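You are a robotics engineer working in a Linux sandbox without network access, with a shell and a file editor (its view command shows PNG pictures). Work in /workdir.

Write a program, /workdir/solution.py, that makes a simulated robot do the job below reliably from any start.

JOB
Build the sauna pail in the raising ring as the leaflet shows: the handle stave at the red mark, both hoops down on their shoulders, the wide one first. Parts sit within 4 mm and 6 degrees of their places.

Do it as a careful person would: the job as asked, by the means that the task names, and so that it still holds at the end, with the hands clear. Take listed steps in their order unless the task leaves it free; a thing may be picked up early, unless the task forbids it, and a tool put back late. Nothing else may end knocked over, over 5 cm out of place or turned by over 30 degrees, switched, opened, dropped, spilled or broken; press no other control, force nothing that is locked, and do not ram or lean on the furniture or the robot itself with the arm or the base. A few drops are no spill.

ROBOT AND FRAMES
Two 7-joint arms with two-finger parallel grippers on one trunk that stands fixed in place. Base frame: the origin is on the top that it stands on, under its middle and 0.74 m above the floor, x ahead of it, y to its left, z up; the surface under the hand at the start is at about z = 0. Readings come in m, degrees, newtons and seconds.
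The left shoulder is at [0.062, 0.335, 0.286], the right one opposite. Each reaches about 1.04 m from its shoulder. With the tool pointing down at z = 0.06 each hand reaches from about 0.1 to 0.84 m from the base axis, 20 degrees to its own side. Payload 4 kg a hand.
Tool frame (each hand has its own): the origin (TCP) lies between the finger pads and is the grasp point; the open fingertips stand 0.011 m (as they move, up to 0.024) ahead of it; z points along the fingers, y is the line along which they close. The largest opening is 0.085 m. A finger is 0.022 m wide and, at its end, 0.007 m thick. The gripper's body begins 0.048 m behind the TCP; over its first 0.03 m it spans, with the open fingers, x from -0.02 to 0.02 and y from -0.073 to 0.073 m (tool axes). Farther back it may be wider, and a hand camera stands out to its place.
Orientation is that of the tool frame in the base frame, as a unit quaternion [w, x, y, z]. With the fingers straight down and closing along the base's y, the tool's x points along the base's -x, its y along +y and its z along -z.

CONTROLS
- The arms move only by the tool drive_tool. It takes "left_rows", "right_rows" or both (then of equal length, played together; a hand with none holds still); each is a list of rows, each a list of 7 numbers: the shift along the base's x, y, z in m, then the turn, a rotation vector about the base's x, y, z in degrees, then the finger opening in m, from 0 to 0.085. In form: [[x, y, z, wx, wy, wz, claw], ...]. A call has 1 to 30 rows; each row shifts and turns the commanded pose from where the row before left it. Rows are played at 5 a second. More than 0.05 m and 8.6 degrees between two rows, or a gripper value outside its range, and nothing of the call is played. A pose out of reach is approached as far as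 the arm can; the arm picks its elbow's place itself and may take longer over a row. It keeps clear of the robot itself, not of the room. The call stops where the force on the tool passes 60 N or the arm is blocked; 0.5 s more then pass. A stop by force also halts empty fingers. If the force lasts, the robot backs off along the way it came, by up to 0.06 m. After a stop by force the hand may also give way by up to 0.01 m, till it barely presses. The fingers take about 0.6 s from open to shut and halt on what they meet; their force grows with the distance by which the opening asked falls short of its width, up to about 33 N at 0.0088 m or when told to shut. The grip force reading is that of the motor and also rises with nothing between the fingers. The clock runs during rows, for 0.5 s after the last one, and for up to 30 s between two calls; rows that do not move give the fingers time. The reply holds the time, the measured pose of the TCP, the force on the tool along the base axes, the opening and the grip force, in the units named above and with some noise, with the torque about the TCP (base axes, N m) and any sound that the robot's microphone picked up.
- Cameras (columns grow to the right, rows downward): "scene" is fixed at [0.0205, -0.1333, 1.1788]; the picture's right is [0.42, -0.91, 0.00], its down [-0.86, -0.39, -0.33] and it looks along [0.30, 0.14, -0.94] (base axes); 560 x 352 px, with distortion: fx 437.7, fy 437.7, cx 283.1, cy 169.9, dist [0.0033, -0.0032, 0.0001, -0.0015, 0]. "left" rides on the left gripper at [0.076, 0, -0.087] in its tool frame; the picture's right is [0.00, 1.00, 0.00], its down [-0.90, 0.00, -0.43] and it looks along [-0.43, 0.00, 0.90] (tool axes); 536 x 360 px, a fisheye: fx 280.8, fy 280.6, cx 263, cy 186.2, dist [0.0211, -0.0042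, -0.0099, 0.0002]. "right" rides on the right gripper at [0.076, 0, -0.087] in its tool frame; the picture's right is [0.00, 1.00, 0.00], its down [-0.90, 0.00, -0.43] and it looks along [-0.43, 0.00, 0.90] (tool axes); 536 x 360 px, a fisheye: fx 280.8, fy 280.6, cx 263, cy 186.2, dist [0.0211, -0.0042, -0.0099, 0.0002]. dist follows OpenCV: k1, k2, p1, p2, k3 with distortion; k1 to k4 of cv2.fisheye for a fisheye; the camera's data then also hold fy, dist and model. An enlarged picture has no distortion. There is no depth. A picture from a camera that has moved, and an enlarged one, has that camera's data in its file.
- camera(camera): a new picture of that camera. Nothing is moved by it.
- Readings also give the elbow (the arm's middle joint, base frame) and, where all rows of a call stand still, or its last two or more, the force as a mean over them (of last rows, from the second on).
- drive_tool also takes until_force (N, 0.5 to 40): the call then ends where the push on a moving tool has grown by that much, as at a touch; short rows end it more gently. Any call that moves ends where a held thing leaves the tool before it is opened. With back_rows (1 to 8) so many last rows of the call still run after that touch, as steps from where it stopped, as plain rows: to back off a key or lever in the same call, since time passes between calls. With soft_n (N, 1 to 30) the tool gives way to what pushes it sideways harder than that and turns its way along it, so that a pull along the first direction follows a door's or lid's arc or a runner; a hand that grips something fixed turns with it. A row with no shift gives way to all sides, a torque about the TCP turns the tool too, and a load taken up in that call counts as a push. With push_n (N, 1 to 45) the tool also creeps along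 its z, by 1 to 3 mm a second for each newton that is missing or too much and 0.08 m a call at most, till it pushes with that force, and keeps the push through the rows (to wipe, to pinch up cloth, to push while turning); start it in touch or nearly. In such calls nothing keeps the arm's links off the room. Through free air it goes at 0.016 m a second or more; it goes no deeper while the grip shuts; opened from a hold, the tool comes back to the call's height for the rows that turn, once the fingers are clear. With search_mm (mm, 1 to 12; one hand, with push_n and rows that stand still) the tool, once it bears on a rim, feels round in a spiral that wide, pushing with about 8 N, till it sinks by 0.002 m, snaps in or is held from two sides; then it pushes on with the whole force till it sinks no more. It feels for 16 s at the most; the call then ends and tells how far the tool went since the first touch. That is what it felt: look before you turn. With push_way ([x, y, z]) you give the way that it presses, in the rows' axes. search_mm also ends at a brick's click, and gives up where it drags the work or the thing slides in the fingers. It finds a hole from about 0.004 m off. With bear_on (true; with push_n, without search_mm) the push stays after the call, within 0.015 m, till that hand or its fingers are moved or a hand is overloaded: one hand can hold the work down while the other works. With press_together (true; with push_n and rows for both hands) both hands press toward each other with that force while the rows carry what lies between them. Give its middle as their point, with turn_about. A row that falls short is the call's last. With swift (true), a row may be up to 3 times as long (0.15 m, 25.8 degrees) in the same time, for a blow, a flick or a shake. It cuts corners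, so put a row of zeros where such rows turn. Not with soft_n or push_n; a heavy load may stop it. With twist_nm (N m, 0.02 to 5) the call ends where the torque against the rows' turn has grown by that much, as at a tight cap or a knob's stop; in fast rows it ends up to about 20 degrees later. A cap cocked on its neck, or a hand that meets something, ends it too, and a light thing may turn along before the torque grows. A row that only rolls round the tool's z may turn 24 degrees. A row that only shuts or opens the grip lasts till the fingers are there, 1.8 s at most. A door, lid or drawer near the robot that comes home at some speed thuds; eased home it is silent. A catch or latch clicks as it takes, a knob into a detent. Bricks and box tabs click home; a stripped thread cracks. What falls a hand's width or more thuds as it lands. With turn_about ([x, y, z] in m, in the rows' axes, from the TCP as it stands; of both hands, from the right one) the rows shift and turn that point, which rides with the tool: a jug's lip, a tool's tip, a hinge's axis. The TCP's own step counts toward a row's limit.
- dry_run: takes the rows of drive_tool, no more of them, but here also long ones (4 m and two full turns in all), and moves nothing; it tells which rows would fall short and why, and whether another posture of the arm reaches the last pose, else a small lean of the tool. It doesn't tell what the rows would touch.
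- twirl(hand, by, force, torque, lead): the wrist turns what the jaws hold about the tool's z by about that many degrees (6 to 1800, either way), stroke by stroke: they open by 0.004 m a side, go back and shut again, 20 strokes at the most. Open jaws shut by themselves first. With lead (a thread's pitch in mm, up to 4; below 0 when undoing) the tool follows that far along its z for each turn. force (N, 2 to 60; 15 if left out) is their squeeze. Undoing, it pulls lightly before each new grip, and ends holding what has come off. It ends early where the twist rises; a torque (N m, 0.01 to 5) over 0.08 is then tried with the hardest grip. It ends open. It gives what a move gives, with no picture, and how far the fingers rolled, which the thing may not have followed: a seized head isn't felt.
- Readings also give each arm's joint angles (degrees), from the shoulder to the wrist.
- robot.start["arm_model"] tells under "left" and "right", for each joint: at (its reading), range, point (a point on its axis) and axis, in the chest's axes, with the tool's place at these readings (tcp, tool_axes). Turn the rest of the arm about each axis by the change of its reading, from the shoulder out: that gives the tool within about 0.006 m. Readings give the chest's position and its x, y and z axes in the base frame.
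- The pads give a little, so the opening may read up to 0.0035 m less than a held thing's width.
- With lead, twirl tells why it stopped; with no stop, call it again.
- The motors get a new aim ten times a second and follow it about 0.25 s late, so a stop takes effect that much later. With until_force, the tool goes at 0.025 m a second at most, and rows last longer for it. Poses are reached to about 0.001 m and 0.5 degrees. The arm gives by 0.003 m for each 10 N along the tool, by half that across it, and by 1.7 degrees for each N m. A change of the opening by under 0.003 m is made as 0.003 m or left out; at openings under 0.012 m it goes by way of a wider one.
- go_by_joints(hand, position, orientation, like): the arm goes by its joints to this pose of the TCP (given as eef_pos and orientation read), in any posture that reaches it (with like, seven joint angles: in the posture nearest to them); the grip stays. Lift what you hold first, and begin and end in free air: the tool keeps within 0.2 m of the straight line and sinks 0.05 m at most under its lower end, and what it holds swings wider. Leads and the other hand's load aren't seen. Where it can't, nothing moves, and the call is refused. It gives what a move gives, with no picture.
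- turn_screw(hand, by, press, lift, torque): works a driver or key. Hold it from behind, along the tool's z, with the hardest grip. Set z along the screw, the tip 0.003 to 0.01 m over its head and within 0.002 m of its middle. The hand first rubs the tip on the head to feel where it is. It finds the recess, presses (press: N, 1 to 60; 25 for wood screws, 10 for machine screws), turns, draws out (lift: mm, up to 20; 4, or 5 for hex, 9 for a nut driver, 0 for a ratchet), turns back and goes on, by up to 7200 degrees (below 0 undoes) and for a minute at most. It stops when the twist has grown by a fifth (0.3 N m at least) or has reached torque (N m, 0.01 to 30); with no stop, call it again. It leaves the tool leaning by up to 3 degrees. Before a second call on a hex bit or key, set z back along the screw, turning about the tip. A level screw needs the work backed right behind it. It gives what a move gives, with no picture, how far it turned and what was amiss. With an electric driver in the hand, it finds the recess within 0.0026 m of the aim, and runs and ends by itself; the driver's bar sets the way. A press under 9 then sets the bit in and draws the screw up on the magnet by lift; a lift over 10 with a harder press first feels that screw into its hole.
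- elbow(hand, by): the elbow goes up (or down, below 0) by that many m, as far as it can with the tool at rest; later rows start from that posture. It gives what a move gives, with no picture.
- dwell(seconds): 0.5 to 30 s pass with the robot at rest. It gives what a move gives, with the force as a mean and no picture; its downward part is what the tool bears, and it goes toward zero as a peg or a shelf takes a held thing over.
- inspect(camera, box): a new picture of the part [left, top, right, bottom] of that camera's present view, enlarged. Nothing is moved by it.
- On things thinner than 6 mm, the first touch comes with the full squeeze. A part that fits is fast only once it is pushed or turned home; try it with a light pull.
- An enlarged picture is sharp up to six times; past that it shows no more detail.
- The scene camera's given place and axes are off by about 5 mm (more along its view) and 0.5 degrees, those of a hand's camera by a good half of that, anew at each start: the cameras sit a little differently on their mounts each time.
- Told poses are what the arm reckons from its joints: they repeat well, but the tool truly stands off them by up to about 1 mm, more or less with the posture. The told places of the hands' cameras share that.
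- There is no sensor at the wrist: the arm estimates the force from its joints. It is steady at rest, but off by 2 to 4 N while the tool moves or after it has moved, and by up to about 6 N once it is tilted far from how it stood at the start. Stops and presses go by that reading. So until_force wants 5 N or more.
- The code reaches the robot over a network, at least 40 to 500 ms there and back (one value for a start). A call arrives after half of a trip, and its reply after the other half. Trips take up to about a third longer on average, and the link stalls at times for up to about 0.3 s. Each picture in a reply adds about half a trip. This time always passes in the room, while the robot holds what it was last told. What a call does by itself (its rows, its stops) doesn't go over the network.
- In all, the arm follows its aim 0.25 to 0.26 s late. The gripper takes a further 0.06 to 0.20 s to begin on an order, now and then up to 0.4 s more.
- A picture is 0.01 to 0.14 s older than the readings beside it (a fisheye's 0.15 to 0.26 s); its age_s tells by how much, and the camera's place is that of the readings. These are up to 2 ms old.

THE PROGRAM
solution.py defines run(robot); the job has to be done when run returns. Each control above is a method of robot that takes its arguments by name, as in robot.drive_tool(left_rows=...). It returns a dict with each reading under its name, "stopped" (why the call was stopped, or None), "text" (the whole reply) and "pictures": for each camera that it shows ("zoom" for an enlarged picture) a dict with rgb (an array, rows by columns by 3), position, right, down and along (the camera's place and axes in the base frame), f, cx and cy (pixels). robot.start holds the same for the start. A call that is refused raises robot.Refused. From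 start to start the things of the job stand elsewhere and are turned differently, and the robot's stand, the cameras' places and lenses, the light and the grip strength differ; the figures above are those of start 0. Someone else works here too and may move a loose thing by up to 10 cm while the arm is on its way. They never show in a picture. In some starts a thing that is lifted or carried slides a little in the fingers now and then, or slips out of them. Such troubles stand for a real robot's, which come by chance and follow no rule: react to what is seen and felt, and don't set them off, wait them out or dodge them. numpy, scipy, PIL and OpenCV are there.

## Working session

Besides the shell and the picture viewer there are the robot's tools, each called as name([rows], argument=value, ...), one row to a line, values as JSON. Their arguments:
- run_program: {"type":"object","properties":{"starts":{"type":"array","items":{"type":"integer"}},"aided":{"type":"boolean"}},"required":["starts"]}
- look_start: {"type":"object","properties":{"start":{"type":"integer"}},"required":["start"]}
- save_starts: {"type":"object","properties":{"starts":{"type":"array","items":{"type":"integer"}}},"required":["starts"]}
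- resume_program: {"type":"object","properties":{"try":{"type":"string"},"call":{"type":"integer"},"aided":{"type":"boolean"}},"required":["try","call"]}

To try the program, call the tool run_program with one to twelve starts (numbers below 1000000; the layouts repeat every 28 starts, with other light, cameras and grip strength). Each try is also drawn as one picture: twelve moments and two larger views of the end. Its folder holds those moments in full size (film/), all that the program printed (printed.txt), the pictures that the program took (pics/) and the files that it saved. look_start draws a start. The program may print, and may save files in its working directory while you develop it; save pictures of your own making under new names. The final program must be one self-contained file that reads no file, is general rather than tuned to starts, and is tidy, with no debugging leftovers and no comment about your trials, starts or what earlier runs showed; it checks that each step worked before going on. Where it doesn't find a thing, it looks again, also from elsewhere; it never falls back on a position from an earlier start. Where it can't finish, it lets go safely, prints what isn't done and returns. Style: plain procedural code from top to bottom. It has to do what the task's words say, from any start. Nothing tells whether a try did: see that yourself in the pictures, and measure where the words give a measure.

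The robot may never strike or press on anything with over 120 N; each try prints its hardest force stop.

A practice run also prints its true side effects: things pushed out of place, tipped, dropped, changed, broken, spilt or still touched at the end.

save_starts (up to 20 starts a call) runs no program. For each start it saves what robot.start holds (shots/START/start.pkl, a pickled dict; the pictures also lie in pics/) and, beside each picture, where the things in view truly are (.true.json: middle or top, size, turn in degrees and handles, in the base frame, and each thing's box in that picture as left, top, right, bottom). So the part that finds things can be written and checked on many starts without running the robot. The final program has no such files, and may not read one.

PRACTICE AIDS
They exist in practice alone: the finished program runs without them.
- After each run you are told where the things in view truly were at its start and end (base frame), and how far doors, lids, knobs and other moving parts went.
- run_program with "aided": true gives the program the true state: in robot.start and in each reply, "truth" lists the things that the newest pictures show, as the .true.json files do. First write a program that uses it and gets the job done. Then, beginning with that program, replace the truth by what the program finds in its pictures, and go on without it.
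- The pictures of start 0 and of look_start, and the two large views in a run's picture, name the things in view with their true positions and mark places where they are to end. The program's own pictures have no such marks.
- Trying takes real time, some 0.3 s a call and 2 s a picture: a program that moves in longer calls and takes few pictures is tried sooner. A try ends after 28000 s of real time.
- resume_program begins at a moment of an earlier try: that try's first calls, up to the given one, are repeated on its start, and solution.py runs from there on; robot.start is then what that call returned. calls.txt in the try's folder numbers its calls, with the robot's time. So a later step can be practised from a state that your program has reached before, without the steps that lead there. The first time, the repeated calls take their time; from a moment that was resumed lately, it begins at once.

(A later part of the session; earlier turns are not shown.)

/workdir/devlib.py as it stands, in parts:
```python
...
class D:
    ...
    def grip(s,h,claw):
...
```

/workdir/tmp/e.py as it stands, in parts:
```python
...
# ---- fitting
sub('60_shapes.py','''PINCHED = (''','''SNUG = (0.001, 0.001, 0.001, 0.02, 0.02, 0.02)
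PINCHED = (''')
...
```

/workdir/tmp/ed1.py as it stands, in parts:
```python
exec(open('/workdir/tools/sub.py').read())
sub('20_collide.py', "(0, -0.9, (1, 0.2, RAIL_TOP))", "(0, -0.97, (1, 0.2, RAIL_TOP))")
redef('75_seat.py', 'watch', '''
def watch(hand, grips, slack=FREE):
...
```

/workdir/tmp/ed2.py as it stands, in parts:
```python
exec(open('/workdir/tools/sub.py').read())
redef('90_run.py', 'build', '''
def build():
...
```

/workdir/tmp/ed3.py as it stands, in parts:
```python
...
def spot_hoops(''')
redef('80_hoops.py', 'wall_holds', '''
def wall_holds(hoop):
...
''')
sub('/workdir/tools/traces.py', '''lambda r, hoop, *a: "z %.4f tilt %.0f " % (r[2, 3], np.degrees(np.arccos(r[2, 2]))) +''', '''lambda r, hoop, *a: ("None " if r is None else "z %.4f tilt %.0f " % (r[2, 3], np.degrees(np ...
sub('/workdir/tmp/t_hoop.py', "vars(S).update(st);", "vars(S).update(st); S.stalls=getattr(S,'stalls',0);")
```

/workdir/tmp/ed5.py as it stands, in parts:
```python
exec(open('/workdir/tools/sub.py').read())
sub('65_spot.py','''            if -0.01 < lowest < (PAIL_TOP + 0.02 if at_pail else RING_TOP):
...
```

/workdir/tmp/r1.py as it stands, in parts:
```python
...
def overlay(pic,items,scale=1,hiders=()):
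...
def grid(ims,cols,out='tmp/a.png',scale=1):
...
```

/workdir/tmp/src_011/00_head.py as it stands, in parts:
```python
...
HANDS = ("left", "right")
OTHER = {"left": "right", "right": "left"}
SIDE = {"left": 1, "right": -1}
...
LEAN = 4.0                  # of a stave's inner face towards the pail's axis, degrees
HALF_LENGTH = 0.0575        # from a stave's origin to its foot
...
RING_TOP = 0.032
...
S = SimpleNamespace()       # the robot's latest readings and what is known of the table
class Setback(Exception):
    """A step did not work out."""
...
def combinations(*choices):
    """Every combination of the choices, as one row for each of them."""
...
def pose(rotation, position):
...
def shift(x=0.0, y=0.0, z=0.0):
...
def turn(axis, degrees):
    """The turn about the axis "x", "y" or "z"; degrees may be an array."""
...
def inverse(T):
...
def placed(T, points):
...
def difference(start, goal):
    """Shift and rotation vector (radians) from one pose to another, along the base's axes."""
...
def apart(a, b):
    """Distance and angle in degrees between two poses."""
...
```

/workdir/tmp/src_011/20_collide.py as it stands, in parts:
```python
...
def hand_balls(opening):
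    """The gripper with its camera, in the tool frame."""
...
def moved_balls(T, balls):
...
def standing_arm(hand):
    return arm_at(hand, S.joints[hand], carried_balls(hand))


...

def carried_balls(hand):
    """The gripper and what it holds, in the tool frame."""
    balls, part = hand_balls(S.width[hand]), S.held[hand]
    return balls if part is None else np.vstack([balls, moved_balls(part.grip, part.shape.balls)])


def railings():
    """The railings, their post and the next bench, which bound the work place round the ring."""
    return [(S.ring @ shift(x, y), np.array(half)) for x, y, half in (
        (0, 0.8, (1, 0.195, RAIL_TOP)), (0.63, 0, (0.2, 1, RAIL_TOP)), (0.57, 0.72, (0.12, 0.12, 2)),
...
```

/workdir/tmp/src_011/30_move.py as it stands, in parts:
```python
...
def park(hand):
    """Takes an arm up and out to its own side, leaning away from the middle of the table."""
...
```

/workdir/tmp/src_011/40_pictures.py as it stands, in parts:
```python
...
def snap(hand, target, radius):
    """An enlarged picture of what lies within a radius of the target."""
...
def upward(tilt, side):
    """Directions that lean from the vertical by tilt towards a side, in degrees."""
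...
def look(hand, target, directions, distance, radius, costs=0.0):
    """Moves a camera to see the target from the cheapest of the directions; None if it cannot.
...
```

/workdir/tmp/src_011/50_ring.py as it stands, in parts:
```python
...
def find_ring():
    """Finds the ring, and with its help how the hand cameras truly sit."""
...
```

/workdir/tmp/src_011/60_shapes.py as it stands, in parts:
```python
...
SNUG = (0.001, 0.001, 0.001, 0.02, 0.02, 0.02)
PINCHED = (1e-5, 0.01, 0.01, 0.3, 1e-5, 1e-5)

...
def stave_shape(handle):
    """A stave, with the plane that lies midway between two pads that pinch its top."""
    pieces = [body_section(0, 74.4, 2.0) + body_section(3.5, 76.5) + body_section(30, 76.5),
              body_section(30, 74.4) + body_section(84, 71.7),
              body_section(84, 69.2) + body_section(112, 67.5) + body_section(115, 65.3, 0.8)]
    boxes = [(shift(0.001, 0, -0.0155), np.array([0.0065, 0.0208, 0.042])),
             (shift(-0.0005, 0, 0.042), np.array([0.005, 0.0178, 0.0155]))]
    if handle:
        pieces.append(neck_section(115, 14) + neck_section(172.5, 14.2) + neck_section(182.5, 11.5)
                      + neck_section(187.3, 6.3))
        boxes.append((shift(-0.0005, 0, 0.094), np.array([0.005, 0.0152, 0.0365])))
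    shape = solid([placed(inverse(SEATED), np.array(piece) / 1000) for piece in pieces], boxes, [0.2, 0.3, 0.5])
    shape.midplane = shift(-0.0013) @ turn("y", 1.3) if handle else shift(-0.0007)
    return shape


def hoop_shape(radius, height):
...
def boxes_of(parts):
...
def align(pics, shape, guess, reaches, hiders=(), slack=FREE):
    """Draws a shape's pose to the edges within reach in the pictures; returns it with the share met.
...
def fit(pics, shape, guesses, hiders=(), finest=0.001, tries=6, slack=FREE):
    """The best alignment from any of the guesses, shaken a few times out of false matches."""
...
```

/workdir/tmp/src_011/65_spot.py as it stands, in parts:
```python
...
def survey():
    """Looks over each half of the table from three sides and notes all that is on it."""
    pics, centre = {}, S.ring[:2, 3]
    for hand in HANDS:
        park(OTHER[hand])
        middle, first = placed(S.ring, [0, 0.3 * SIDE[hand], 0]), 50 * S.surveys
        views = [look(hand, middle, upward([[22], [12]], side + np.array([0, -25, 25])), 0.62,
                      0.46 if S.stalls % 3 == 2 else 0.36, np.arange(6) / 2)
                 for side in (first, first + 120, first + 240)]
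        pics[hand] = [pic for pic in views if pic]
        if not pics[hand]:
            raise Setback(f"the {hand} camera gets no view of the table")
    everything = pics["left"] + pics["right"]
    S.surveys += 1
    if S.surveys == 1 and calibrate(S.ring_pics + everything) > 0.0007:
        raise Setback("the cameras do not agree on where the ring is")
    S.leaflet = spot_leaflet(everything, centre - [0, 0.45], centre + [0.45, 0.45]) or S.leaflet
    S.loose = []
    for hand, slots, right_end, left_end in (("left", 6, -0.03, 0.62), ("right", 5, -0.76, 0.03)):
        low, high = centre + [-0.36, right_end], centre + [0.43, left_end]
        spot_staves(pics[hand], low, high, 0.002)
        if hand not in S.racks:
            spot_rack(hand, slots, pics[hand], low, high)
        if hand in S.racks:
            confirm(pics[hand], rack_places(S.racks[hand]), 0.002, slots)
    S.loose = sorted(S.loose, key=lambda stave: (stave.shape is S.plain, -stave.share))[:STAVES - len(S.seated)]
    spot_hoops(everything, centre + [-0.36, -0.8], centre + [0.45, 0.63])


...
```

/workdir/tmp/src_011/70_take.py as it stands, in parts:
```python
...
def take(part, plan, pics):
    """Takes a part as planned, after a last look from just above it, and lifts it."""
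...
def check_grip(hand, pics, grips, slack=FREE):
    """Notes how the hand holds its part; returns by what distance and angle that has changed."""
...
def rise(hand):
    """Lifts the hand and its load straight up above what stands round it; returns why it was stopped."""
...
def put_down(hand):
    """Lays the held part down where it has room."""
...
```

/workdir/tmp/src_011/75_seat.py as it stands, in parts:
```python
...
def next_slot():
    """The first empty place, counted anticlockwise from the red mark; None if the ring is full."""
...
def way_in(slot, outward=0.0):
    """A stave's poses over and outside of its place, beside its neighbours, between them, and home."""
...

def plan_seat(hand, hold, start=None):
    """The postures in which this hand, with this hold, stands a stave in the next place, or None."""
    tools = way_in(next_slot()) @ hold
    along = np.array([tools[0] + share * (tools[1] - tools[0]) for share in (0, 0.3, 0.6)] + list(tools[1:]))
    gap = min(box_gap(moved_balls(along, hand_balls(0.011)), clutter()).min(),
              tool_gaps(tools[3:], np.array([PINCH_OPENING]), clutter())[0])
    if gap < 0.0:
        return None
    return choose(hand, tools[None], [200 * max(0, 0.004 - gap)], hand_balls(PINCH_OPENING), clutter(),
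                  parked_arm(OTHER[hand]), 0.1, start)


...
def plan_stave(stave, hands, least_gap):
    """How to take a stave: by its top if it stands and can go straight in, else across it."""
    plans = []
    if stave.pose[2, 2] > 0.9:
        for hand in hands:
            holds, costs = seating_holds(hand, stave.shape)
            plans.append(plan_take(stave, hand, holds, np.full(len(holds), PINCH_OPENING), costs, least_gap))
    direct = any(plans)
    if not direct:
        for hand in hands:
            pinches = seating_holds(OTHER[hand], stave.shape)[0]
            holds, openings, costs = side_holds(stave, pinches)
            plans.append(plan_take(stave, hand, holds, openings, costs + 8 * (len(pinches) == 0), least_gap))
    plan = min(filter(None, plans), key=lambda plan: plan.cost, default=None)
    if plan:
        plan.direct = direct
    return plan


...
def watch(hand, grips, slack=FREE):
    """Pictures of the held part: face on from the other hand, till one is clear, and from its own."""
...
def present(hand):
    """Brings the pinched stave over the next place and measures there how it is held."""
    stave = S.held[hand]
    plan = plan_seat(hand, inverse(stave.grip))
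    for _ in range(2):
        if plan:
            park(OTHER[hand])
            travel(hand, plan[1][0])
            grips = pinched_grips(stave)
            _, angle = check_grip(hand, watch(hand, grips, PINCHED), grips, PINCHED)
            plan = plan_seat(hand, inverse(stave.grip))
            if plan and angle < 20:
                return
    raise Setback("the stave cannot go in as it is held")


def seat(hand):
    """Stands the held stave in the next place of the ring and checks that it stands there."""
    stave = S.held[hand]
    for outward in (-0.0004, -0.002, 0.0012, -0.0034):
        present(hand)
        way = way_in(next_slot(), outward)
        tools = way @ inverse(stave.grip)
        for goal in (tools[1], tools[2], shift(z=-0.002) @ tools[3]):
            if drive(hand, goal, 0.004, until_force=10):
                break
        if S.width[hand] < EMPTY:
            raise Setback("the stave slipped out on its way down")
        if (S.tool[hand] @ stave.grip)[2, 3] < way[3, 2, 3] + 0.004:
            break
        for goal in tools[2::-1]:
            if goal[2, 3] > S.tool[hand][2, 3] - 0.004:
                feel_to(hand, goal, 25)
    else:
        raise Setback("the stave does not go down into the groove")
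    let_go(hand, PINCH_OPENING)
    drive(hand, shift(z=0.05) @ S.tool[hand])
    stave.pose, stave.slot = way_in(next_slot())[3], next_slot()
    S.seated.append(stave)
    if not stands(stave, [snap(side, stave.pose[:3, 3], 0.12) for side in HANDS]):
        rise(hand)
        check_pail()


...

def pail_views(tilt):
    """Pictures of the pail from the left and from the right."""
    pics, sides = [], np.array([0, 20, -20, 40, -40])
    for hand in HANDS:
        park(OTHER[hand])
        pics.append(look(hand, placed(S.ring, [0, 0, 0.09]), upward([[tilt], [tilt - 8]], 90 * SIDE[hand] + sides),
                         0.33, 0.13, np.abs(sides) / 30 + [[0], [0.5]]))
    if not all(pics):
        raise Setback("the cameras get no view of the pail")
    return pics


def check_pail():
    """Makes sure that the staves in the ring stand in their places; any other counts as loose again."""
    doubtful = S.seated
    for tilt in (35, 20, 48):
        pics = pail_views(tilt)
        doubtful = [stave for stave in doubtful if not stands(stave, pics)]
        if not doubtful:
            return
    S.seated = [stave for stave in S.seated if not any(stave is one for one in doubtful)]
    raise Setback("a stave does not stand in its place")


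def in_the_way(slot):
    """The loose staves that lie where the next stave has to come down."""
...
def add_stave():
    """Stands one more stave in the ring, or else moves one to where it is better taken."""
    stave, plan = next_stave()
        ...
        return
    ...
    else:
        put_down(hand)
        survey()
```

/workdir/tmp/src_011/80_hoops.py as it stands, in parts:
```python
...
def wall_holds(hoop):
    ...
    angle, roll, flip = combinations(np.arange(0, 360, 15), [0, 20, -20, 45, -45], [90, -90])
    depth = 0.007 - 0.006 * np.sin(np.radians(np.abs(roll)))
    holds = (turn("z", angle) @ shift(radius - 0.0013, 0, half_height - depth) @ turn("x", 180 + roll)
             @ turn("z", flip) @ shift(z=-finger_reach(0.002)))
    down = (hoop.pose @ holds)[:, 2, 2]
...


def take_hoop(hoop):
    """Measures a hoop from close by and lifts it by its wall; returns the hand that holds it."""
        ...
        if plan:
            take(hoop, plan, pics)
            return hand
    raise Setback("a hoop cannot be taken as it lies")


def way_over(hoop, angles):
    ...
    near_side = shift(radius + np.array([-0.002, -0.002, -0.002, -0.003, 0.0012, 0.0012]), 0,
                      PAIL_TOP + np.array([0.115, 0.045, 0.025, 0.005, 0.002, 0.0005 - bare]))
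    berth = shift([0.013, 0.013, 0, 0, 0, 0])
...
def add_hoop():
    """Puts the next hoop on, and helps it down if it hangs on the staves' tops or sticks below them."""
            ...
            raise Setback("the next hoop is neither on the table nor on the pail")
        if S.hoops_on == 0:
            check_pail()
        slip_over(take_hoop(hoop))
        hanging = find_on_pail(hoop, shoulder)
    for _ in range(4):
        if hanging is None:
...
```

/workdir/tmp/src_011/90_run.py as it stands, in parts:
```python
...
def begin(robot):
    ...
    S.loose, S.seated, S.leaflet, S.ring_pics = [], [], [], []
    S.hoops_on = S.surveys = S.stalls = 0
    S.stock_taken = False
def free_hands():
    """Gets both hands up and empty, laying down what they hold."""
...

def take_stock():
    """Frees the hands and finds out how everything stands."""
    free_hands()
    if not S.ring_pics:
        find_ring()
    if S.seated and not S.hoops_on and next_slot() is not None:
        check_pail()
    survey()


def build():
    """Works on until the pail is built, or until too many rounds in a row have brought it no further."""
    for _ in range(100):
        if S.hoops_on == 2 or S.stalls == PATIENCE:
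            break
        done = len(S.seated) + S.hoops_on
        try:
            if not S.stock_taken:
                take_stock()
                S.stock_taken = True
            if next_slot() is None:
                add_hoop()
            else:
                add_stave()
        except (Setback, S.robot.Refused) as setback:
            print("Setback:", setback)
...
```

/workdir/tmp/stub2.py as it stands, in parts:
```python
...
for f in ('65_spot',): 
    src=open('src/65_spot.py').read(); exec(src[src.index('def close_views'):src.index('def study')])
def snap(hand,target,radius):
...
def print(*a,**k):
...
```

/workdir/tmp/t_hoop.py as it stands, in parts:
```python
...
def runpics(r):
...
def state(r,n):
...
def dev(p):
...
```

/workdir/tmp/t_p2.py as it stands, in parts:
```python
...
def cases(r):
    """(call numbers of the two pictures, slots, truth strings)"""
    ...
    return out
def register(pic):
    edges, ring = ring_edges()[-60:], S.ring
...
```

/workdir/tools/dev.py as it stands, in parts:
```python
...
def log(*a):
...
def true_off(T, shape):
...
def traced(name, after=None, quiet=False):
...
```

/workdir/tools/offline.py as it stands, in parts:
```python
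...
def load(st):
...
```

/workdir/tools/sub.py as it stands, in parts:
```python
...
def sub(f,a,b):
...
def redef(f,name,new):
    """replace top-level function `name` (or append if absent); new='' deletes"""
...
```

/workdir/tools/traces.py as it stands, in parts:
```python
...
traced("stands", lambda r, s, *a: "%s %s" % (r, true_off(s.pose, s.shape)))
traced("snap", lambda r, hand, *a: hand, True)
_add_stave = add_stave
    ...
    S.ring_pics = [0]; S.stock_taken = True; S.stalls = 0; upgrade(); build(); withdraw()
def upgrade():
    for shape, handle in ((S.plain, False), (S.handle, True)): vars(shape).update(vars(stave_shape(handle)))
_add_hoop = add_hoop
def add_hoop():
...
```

```bash
cd /workdir && cat >> tmp/t_p3.py <<'EOF'
print()
G=[r for r in R if not (r[0].endswith('60') and r[1][0]>557)]
print(len(G),np.percentile([r[7][0][2] for r in G],[0,0.5,1,2,5,10]), np.percentile([r[7][0][0]/r[7][0][2] for r in G],[50,90,99,100]))
for r in G:
    f=r[7][0]
    if f[2]<0.44 or f[0]>1.15*f[2]: print(r[0],r[1],r[2],r[4],r[5],'%.2f %.1f | %.2f %.1f'%(f[0],np.linalg.norm(f[1]*W),f[2],np.linalg.norm(f[3]*W)),np.array(f[4]))
print(np.unique([r[5] for r in G],return_counts=True))
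EOF
python3 tmp/t_p3.py | tail -n +33
```

```text
596 [0.28 0.39 0.45 0.48 0.5  0.53] [0.91 1.   1.33 2.04]
011_start29 [324, 327] 1 [1. 2. 1.] 0 0.64 3.2 | 0.52 1.3 [0.36 0.59]
011_start29 [324, 327] 2 [0. 1. 1.] 0 0.57 2.5 | 0.44 1.5 [0.38 0.72]
011_start29 [398, 401] 1 [1. 2. 1.] 0 0.64 3.4 | 0.49 1.3 [0.33 0.58]
011_start29 [398, 401] 2 [0. 1. 1.] 0 0.60 2.8 | 0.52 1.0 [0.38 0.74]
011_start29 [398, 401] 3 [-3.  0.  1.] 0 0.52 1.7 | 0.41 1.7 [0.48 0.26]
011_start29 [426, 429] 1 [1. 2. 1.] 0 0.65 3.2 | 0.51 1.3 [0.36 0.58]
011_start29 [426, 429] 2 [0. 1. 1.] 0 0.61 2.6 | 0.45 1.3 [0.41 0.74]
011_start29 [719, 722] 1 [1. 2. 1.] 0 0.67 3.0 | 0.53 1.4 [0.35 0.55]
011_start29 [719, 722] 2 [0. 1. 1.] 0 0.61 2.4 | 0.52 1.3 [0.34 0.67]
011_start29 [733, 737] 0 [2. 1. 1.] 0 0.54 5.9 | 0.45 1.9 [0.18 0.6 ]
011_start29 [741, 744] 1 [1. 2. 1.] 0 0.66 3.0 | 0.51 1.3 [0.36 0.55]
011_start29 [741, 744] 2 [0. 1. 1.] 0 0.61 2.4 | 0.53 1.2 [0.35 0.68]
011_start29 [777, 780] 1 [1. 2. 1.] 0 0.64 3.2 | 0.51 1.3 [0.37 0.55]
011_start29 [816, 819] 1 [1. 2. 1.] 0 0.63 2.9 | 0.52 1.3 [0.36 0.55]
011_start29 [816, 819] 2 [0. 1. 1.] 0 0.61 2.6 | 0.53 1.2 [0.38 0.68]
011_start29 [822, 826] 1 [1. 2. 1.] 0 0.60 2.8 | 0.47 1.8 [0.3  0.55]
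011_start29 [845, 848] 1 [1. 2. 1.] 0 0.65 3.3 | 0.49 1.2 [0.35 0.54]
011_start29 [845, 848] 9 [-0. -1.  1.] 0 0.65 1.1 | 0.56 0.9 [0.55 0.53]
011_start29 [851, 855] 1 [1. 2. 1.] 0 0.57 2.9 | 0.48 1.2 [0.31 0.58]
011_start29 [876, 879] 1 [1. 2. 1.] 0 0.67 3.4 | 0.48 1.5 [0.33 0.56]
011_start29 [876, 879] 9 [-0. -1.  1.] 0 0.63 2.3 | 0.54 0.9 [0.55 0.61]
011_start29 [913, 916] 1 [1. 2. 1.] 0 0.63 2.9 | 0.53 1.3 [0.35 0.54]
011_start29 [919, 923] 1 [1. 2. 1.] 0 0.55 2.9 | 0.47 1.3 [0.3  0.55]
011_start29 [949, 952] 1 [1. 2. 1.] 0 0.66 3.3 | 0.52 1.3 [0.35 0.55]
011_start30 [75, 76] 0 [-2.  0. -0.] 2 0.31 5.9 | 0.28 1.5 [0.28 0.31]
011_start33 [76, 77] 0 [-2.  1.  1.] 2 0.64 2.2 | 0.31 1.5 [0.28 0.39]
011_start33 [518, 521] 0 [-2.  0. -0.] 2 0.69 3.0 | 0.37 2.5 [0.24 0.26]
011_start33 [576, 579] 0 [-2.  0. -0.] 2 0.70 1.9 | 0.39 2.0 [0.23 0.28]
011_start36 [110, 111] 0 [-3.  1. -0.] 2 0.65 2.4 | 0.55 1.6 [0.39 0.36]
011_start41 [421, 422] 8 [1. 3. 1.] 3 0.71 2.4 | 0.50 1.5 [0.6  0.24]
(array([0, 1, 2, 3]), array([552,  32,  10,   2]))
```

```bash
cd /workdir && cat > tmp/t_p4.py <<'EOF'
exec(open('tmp/t_hoop.py').read())
r='011_start60'; ns=list(map(int,sys.argv[1:]))
state(r,575); P={p[0]:p for p in runpics(r)}; pics=[dev(P[n]) for n in ns]
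truth=[t for t in P[ns[1]][2]['truth'] if 'stave' in t['name']]
D=SimpleNamespace()
def toff(s):
    c = placed(s.pose, [0, 0, 0.036 if s.shape is S.handle else 0]); t = min(truth, key=lambda t: np.linalg.norm(t["centre"] - c))
    return '%s tilt %s mine %.0f'%(((t['centre']-c)*1000).round(0),t['tilt'],np.degrees(np.arccos((s.pose@turn('y',LEAN))[2,2])))
for rep in range(2):
  for s in S.seated:
    t0=time.time(); hid=boxes_of([o for o in S.seated if o is not s]+S.hoops[:1])+[(S.ring, np.array([0.09, 0.09, RING_TOP]))]
    sideways, outward = combinations(np.arange(-30, 31, 5), [-6, 0, 6, 12])
    corner = shift(0, -0.02*np.sign(sideways), -HALF_LENGTH)
    guesses = way_in(s.slot)[3] @ corner @ turn("x", sideways) @ turn("y", outward) @ inverse(corner)
    s.pose,sh=fit(pics,s.shape,guesses,hid)
    print(s.slot,'%.2f'%sh,toff(s),'%.1fs'%(time.time()-t0))
grid([overlay(p,[(s.shape,s.pose) for s in S.seated],1.2,[(S.ring, np.array([0.09, 0.09, RING_TOP]))]) for p in pics[:4]],2)
EOF
OMP_NUM_THREADS=1 python3 tmp/t_p4.py 581 585 589 592 595 598
```

```text
0 0.51 [ 0.  0. -1.] tilt 27 mine 27 5.8s
1 0.54 [-0.  1.  2.] tilt 4 mine 4 4.9s
2 0.62 [-1.  2.  1.] tilt 3 mine 5 5.0s
3 0.55 [0. 2. 1.] tilt 2 mine 4 5.1s
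4 0.54 [-0.  2.  1.] tilt 2 mine 4 5.3s
5 0.51 [-0.  0.  1.] tilt 3 mine 4 5.0s
6 0.53 [ 0. -1. -0.] tilt 5 mine 5 4.8s
7 0.50 [ 0.  0. -0.] tilt 6 mine 6 5.0s
8 0.38 [ 1. -0.  0.] tilt 8 mine 7 5.2s
9 0.50 [-1. -0.  2.] tilt 11 mine 11 5.1s
10 0.48 [-0.  1.  1.] tilt 14 mine 14 5.0s
0 0.48 [ 0. -0.  0.] tilt 27 mine 27 5.8s
1 0.47 [-0.  2.  0.] tilt 4 mine 8 4.8s
2 0.59 [-0.  1.  1.] tilt 3 mine 5 4.9s
3 0.52 [0. 2. 1.] tilt 2 mine 3 4.7s
4 0.57 [-0.  2.  1.] tilt 2 mine 4 4.7s
5 0.58 [-0. -0.  1.] tilt 3 mine 3 4.6s
6 0.57 [ 0. -2.  0.] tilt 5 mine 5 4.4s
7 0.59 [ 0.  0. -0.] tilt 6 mine 6 4.5s
8 0.52 [-0. -1.  3.] tilt 8 mine 8 4.7s
9 0.50 [-1. -1.  1.] tilt 11 mine 12 4.8s
10 0.47 [-0.  0.  1.] tilt 14 mine 15 4.9s
```

```bash
cd /workdir && cat > tmp/t_p5.py <<'EOF'
src=open('tmp/t_p2.py').read(); exec(src[:src.index('def register')])
CLOSE=(0.002,0.002,0.002,0.05,0.05,0.05)
def crown(shape):
    e=shape.edges; return SimpleNamespace(**dict(vars(shape),edges=e[(np.abs(e[:,1,2])<0.8)|(e[:,0,2]>0.045)]))
rows=[]
for r in sys.argv[2:]:
    P={p[0]:p for p in runpics(r)}; state(r,10000)
    for ns,items in cases(r):
        n=max(it[0] for it in items)+1 if len(items)==1 else 11
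        if len(items)==1 and ns[1]-ns[0]>1: continue
        if len(items)>1:
            if items[0][0]!=0 or [it[0] for it in items]!=list(range(len(items))): continue
            n=len(items)
        if r.endswith('29') and ns[0]>737: continue
        S.seated=[SimpleNamespace(shape=S.plain if k else S.handle,pose=way_in(k)[3],slot=k) for k in range(min(n+1,11))]
        pics=[dev(P[k]) for k in ns]
        for slot,old,off,tilt in items+([(n,False,np.ones(3)*99,99)] if n<11 else []):
            s=S.seated[slot]; hid=boxes_of([o for o in S.seated[:n] if o is not s])+[(S.ring, np.array([0.09, 0.09, RING_TOP]))]
            f=[align(pics,sh,s.pose,(0.003,0.002,0.0015),hid,CLOSE)[1] for sh in (s.shape,crown(s.shape))]
            T,sh=fit(pics,s.shape,[s.pose],hid,tries=2); f+=[sh,np.linalg.norm(difference(np.eye(4),inverse(s.pose)@T)*[1,1,0.4,0.03,0.03,0.02])*1000,align(pics,crown(s.shape),T,(0.0015,),hid,SNUG)[1]]
            rows.append((r,ns,slot,len(items)>1,off,tilt,f))
pickle.dump(rows,open(sys.argv[1],'wb'))
EOF
export OMP_NUM_THREADS=1; python3 tmp/t_p5.py tmp/p2a.pkl 011_start{29,30,31,33,35,36} & python3 tmp/t_p5.py tmp/p2b.pkl 011_start{37,39,41,56,60,66}; wait; cat > tmp/t_p6.py <<'EOF'
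import pickle,numpy as np
np.set_printoptions(precision=2,suppress=True,linewidth=200)
R=pickle.load(open('tmp/p2a.pkl','rb'))+pickle.load(open('tmp/p2b.pkl','rb'))
crash=lambda r:r[0].endswith('60') and r[1][0]>557
q=[0,1,5,50,95,100]
for nm,G in (('good pail',[r for r in R if r[5]<=3 and not crash(r) and r[3]]),('good seat',[r for r in R if r[5]<=3 and not crash(r) and not r[3]]),('askew',[r for r in R if 5<=r[5]<90]),('empty10',[r for r in R if r[5]==99 and r[2]==10]),('empty',[r for r in R if r[5]==99 and r[2]<10 and not crash(r)])):
    print(nm,len(G))
    for k,n in enumerate(('stiff','crown','free','off','freecrown')): print('   ',n,np.percentile([r[6][k] for r in G],q))
EOF
python3 tmp/t_p6.py
```

```text
good pail 334
    stiff [0.37 0.42 0.52 0.65 0.74 0.81]
    crown [0.28 0.43 0.49 0.62 0.73 0.76]
    free [0.28 0.31 0.39 0.58 0.69 0.76]
    off [0.37 0.64 0.79 1.91 4.74 7.5 ]
    freecrown [0.27 0.33 0.45 0.6  0.72 0.76]
good seat 131
    stiff [0.28 0.37 0.53 0.65 0.74 0.79]
    crown [0.27 0.29 0.51 0.61 0.66 0.69]
    free [0.31 0.44 0.48 0.6  0.71 0.73]
    off [0.31 0.34 0.54 1.09 2.82 5.95]
    freecrown [0.33 0.45 0.53 0.61 0.67 0.72]
askew 6
    stiff [0.16 0.16 0.18 0.26 0.32 0.33]
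    crown [0.19 0.19 0.19 0.23 0.28 0.29]
    free [0.23 0.23 0.24 0.35 0.5  0.54]
    off [5.06 5.08 5.12 7.46 9.33 9.59]
    freecrown [0.2  0.2  0.21 0.44 0.59 0.6 ]
empty10 21
    stiff [0.21 0.22 0.22 0.37 0.48 0.49]
    crown [0.14 0.14 0.15 0.18 0.24 0.27]
    free [0.15 0.15 0.17 0.37 0.42 0.45]
    off [1.02 1.12 1.5  3.47 7.47 8.26]
    freecrown [0.13 0.13 0.14 0.19 0.26 0.29]
empty 119
    stiff [0.1  0.12 0.14 0.21 0.3  0.36]
    crown [0.06 0.09 0.11 0.17 0.26 0.28]
    free [0.07 0.08 0.1  0.18 0.28 0.33]
    off [ 1.51  1.64  2.34  4.63  9.29 22.33]
    freecrown [0.09 0.09 0.1  0.19 0.28 0.31]
```

```bash
cd /workdir && cat > tmp/ed6.py <<'EOF'
exec(open('/workdir/tools/sub.py').read())
sub('60_shapes.py','''PINCHED = (''','''CLOSE = (0.002, 0.002, 0.002, 0.05, 0.05, 0.05)
PINCHED = (''')
sub('60_shapes.py','''    """A stave, with the plane that lies midway between two pads that pinch its top."""''','''    """A stave, with the plane midway between two pads that pinch its top, and its crown: the
    edges that it does not share with its neighbours in the pail."""''')
sub('60_shapes.py','''if handle else shift(-0.0007)
''','''if handle else shift(-0.0007)
    own = (np.abs(shape.edges[:, 1, 2]) < 0.8) | (shape.edges[:, 0, 2] > 0.045)
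    shape.crown = SimpleNamespace(edges=shape.edges[own], planes=shape.planes, mix=shape.mix)
''')
sub('75_seat.py','''    stave = S.held[hand]
    for outward in (-0.0004, -0.002, 0.0012, -0.0034):
        present(hand)
        way = way_in(next_slot(), outward)
''','''    stave, slot = S.held[hand], next_slot()
    S.begun = max(S.begun, slot + 1)
    for outward in (-0.0004, -0.002, 0.0012, -0.0034):
        present(hand)
        way = way_in(slot, outward)
''')
sub('75_seat.py','''    stave.pose, stave.slot = way_in(next_slot())[3], next_slot()
    S.seated.append(stave)
    if not stands(stave, [snap(side, stave.pose[:3, 3], 0.12) for side in HANDS]):
        rise(hand)
        check_pail()
''','''    S.seated.append(seated_stave(slot))
    if not stands(S.seated[-1], [snap(side, way[3, :3, 3], 0.12) for side in HANDS]):
        S.stock_taken = False
''')
sub('75_seat.py','''def plan_seat(''','''def seated_stave(slot):
    return SimpleNamespace(shape=S.plain if slot else S.handle, pose=way_in(slot)[3], slot=slot)


def plan_seat(''')
redef('75_seat.py','stands','''
def round_about(stave):
    """Boxes of what may hide a stave in the groove."""
    others = [other for other in S.seated if other is not stave]
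    return boxes_of(others) + [(S.ring, np.array([0.09, 0.09, RING_TOP]))]


def crown_share(stave, T, pics):
    return align(pics, stave.shape.crown, T, (0.003, 0.002, 0.0015), round_about(stave), CLOSE)[1]


def stands(stave, pics):
    """Whether the pictures show the stave upright in its place."""
    log("stands", stave.slot, "%.2f" % crown_share(stave, stave.pose, pics))
    if crown_share(stave, stave.pose, pics) > 0.39:
        return True
    T, _ = fit(pics, stave.shape, [stave.pose], round_about(stave), tries=2)
    off = np.linalg.norm(difference(stave.pose, T) * [1, 1, 0.4, 0.03, 0.03, 0.02])
    return off < 0.0045 and crown_share(stave, T, pics) > 0.39


def find_askew(stave, pics):
    """Seeks a stave that leans in its place in the groove; returns whether it is there."""
    sideways, outward = combinations(np.arange(-30, 31, 5), [-6, 0, 6, 12])
    corner = shift(0, -0.02 * np.sign(sideways), -HALF_LENGTH)
    guesses = stave.pose @ corner @ turn("x", sideways) @ turn("y", outward) @ inverse(corner)
    stave.pose, stave.share = fit(pics, stave.shape, guesses, round_about(stave))
    return min(stave.share, crown_share(stave, stave.pose, pics)) > 0.34
''')
redef('75_seat.py','pail_views','''
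def pail_views(tilt, side=90):
    """Pictures of the pail from about this far round to the left and to the right."""
    pics, swerves = [], np.array([0, 20, -20, 40, -40])
    for hand in HANDS:
        park(OTHER[hand])
        directions = upward([[tilt], [tilt - 8]], side * SIDE[hand] + swerves)
        pics.append(look(hand, placed(S.ring, [0, 0, 0.09]), directions, 0.33, 0.13, np.abs(swerves) / 30 + [[0], [0.5]]))
    if not all(pics):
        raise Setback("the cameras get no view of the pail")
    return pics
''')
redef('75_seat.py','check_pail','''
def check_pail():
    """Notes in which of the places begun a stave stands upright; returns the staves that lean."""
    begun = doubtful = S.seated = [seated_stave(slot) for slot in range(S.begun)]
    pics = []
    for tilt, side in ((35, 115), (20, 90), (45, 70)):
        if doubtful:
            pics += pail_views(tilt, side)
            doubtful = [stave for stave in doubtful if not stands(stave, pics[-2:])]
    leaning = [stave for stave in doubtful if find_askew(stave, pics)]
    S.seated = [stave for stave in begun if all(stave is not one for one in doubtful)]
    return leaning
''')
sub('75_seat.py','''        put_down(hand)
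        survey()
''','''        put_down(hand)
        S.stock_taken = False
''')
sub('75_seat.py','if stave.pose[2, 2] > 0.9:','if stave.pose[2, 2] > 0.8:')
sub('65_spot.py','''    S.loose = []
    for hand, slots,''','''    for hand, slots,''')
sub('65_spot.py','notes all that is on it.','notes what lies on it.')
sub('80_hoops.py','''        if S.hoops_on == 0:
            check_pail()
''','''        if S.hoops_on == 0:
            check_pail()
        if next_slot() is not None:
            raise Setback("a stave does not stand in its place")
''')
sub('80_hoops.py','''    depth = 0.007 - 0.006 * np.sin(np.radians(np.abs(roll)))
    holds = (turn("z", angle) @ shift(radius - 0.0013, 0, half_height - depth) @ turn("x", 180 + roll)
''','''    bare = 0.007 + 0.007 * np.sin(np.radians(np.abs(roll)))
    holds = (turn("z", angle) @ shift(radius - 0.0013, 0, bare - half_height) @ turn("x", 180 + roll)
''')
sub('80_hoops.py','''            take(hoop, plan, pics)
''','''            take(hoop, plan, pics)
            check_grip(hand, watch(hand, hoop.grip[None]), hoop.grip[None])
''')
sub('80_hoops.py','np.array([0.115, 0.045,','np.array([0.15, 0.045,')
redef('20_collide.py','carried_balls','''
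def carried_balls(hand):
    """The gripper and what it holds, in the tool frame, with room for a hoop to droop."""
    balls, part = hand_balls(S.width[hand]), S.held[hand]
    if part is None:
        return balls
    droops = [0, 0.02, 0.04] if any(part is hoop for hoop in S.hoops) else [0]
    return np.vstack([balls, *moved_balls(part.grip @ shift(z=-np.array(droops)), part.shape.balls)])
''')
redef('90_run.py','take_stock','''
def take_stock():
    """Frees the hands and finds out how everything stands."""
    free_hands()
    if not S.ring_pics:
        find_ring()
    S.loose = check_pail() if next_slot() is not None else []
    survey()
    S.stock_taken = True


def work():
    """Does the next thing: a hoop that has fallen against the staves is cleared off before they are mended."""
    fallen = [hoop for hoop in S.hoops if hoop.pose is not None and apart(hoop.pose, S.ring)[0] < 0.18]
    if next_slot() is None:
        add_hoop()
    elif fallen:
        put_down(take_hoop(fallen[0]))
        S.stock_taken = False
    else:
        add_stave()
''')
sub('90_run.py','''                S.stock_taken = True
            if next_slot() is None:
                add_hoop()
            else:
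                add_stave()
''','''            work()
''')
sub('90_run.py','S.hoops_on = S.surveys','S.begun = S.hoops_on = S.surveys')
sub('/workdir/tools/traces.py','def upgrade():\n','def upgrade():\n    S.begun = getattr(S, "begun", len(S.seated))\n')
sub('/workdir/tools/traces.py','traced("snap"','traced("find_askew", lambda r, s, *a: "%s %.2f %s" % (r, s.share, true_off(s.pose, s.shape)))\ntraced("snap"')
EOF
python3 tmp/ed6.py; . tools/f.sh; f 011_start41 501 562 200 | grep -v "stands" | head -70;  OMP_NUM_THREADS=1 python3 tmp/v.py 011_start41 501 520 4
```

```text
[ 501 1590.8] CHECKPOINT seated 10 hoops 0
[ 501 1590.8] next_stave -> [<stave [0.207 0.316 0.007] z-0.02>,None] (2.9s)
[ 501 1590.8] study left <stave [0.207 0.316 0.007] z-0.02>
[ 507 1613.6] study -> <stave [0.208 0.317 0.007] z-0.02> 0.79 truth pail stave [-0. -0. -1.] tilt 87 (mine 91) (1.8s)
[ 507 1613.6] drag <stave [0.208 0.317 0.007] z-0.02> ns
[ 510 1629.0]   drive l [0. 0. 0.] [0. 0. 0.] claw 0.0  F [2.0, -2.1, -2.0] w 0.0 
[ 511 1630.8]   drive l [   0.1    0.5 -108.4] [ 0.1 -0.1  0.2] claw 0.0 {'until_force': 15} F [0.2, -0.6, -2.4] w 0.0 
[ 512 1636.0]   drive l [-17.4   0.1 -37.2] [-0.2 -0.  -0.3] claw 0.0 {'until_force': 6} F [1.8, -2.6, -0.6] w 0.0 stopped in row 13 (left hand): the force on the tool changed by as much as was asked;
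[ 513 1639.3]   drive l [-65.   0.   0.] [0. 0. 0.] claw 0.0 {'push_n': 7, 'push_way': [0, 0, -1]} F [6.2, 0.2, 5.7] w 0.0 
[ 514 1643.5]   drive l [17.2 -0.1 30.5] [0. 0. 0.] claw 0.0 {'until_force': 25} F [-0.7, -1.9, -3.0] w 0.0 
[ 515 1645.6]   drive l [ 0.   0.  98.5] [0. 0. 0.] claw 0.0 {'until_force': 25} F [0.3, -1.3, -3.2] w 0.0 
[ 515 1650.4] CHECKPOINT seated 10 hoops 0
[ 515 1650.4] next_stave -> [<stave [0.143 0.317 0.007] z-0.02>,None] (9.5s)
[ 515 1650.4] study left <stave [0.143 0.317 0.007] z-0.02>
[ 519 1665.9] study -> <stave [0.16  0.317 0.006] z-0.01> 0.53 truth pail stave [ 6.  1. -0.] tilt 87 (mine 91) (2.1s)
[ 519 1665.9] free_hands
[ 520 1665.9]   drive l [0. 0. 0.] [0. 0. 0.] claw 0.026  F [0.1, 0.2, -3.6] w 0.026 
[ 520 1674.7] check_pail
[ 533 1726.3] survey
[ 549 1770.4] survey -> 
      <stave [0.165 0.318 0.007] z-0.03> 0.63 truth pail stave [ 1. -0. -1.] tilt 87 (mine 92)
      <part [0.374 0.538 0.012] z1.00> 0.00 truth wide hoop [-0. -1. -1.] tilt 0 (mine 1)
      <part [ 0.379 -0.111  0.008] z1.00> 0.00 truth narrow hoop [ 1.  1. -1.] tilt 0 (mine 0)
      <part [ 0.237  0.48  -0.   ] z1.00> 0.00 truth wide hoop [137.  57.  11.] tilt 0 (mine 0)
      <part [ 0.234 -0.101 -0.   ] z1.00> 0.00 truth narrow hoop [146.  -9.   7.] tilt 0 (mine 0) (19.2s)
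[ 549 1770.4] CHECKPOINT seated 10 hoops 0
[ 549 1770.4] next_stave -> [<stave [0.165 0.318 0.007] z-0.03>,None] (9.5s)
[ 549 1770.4] study left <stave [0.165 0.318 0.007] z-0.03>
[ 554 1821.6] study -> <stave [0.166 0.317 0.007] z-0.02> 0.82 truth pail stave [ 0.  1. -1.] tilt 87 (mine 91) (2.2s)
[ 554 1821.6] drag <stave [0.166 0.317 0.007] z-0.02> ns
[ 557 1840.6]   drive l [0. 0. 0.] [0. 0. 0.] claw 0.0  F [2.0, -0.4, -2.3] w 0.0 
[ 558 1842.1]   drive l [  -0.    -0.  -109.3] [ 0.1 -0.1  0.2] claw 0.0 {'until_force': 15} F [0.3, -1.5, -3.4] w 0.0 
[ 559 1847.3]   drive l [-16.8   0.3 -35.4] [-0.3 -0.  -0.2] claw 0.0 {'until_force': 6} F [0.8, -1.0, -2.4] w 0.0 stopped in row 12 (left hand): the force on the tool changed by as much as was asked;
[ 560 1850.5]   drive l [-20.   0.   0.] [0. 0. 0.] claw 0.0 {'push_n': 7, 'push_way': [0, 0, -1]} F [9.6, -1.5, 7.5] w 0.0 
[ 561 1852.2]   drive l [17.1  0.1 30.5] [0. 0. 0.] claw 0.0 {'until_force': 25} F [0.9, -0.6, -3.3] w 0.0 
[ 562 1854.4]   drive l [ 0.   0.  99.6] [0. 0. 0.] claw 0.0 {'until_force': 25} F [-0.2, -0.4, -4.5] w 0.0 
[ 562 1859.2] CHECKPOINT seated 10 hoops 0
[ 562 1859.2] next_stave -> [<stave [0.146 0.317 0.007] z-0.02>,None] (8.6s)
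[ 562 1859.2] study left <stave [0.146 0.317 0.007] z-0.02>
[501, 505, 507, 517, 519]
```

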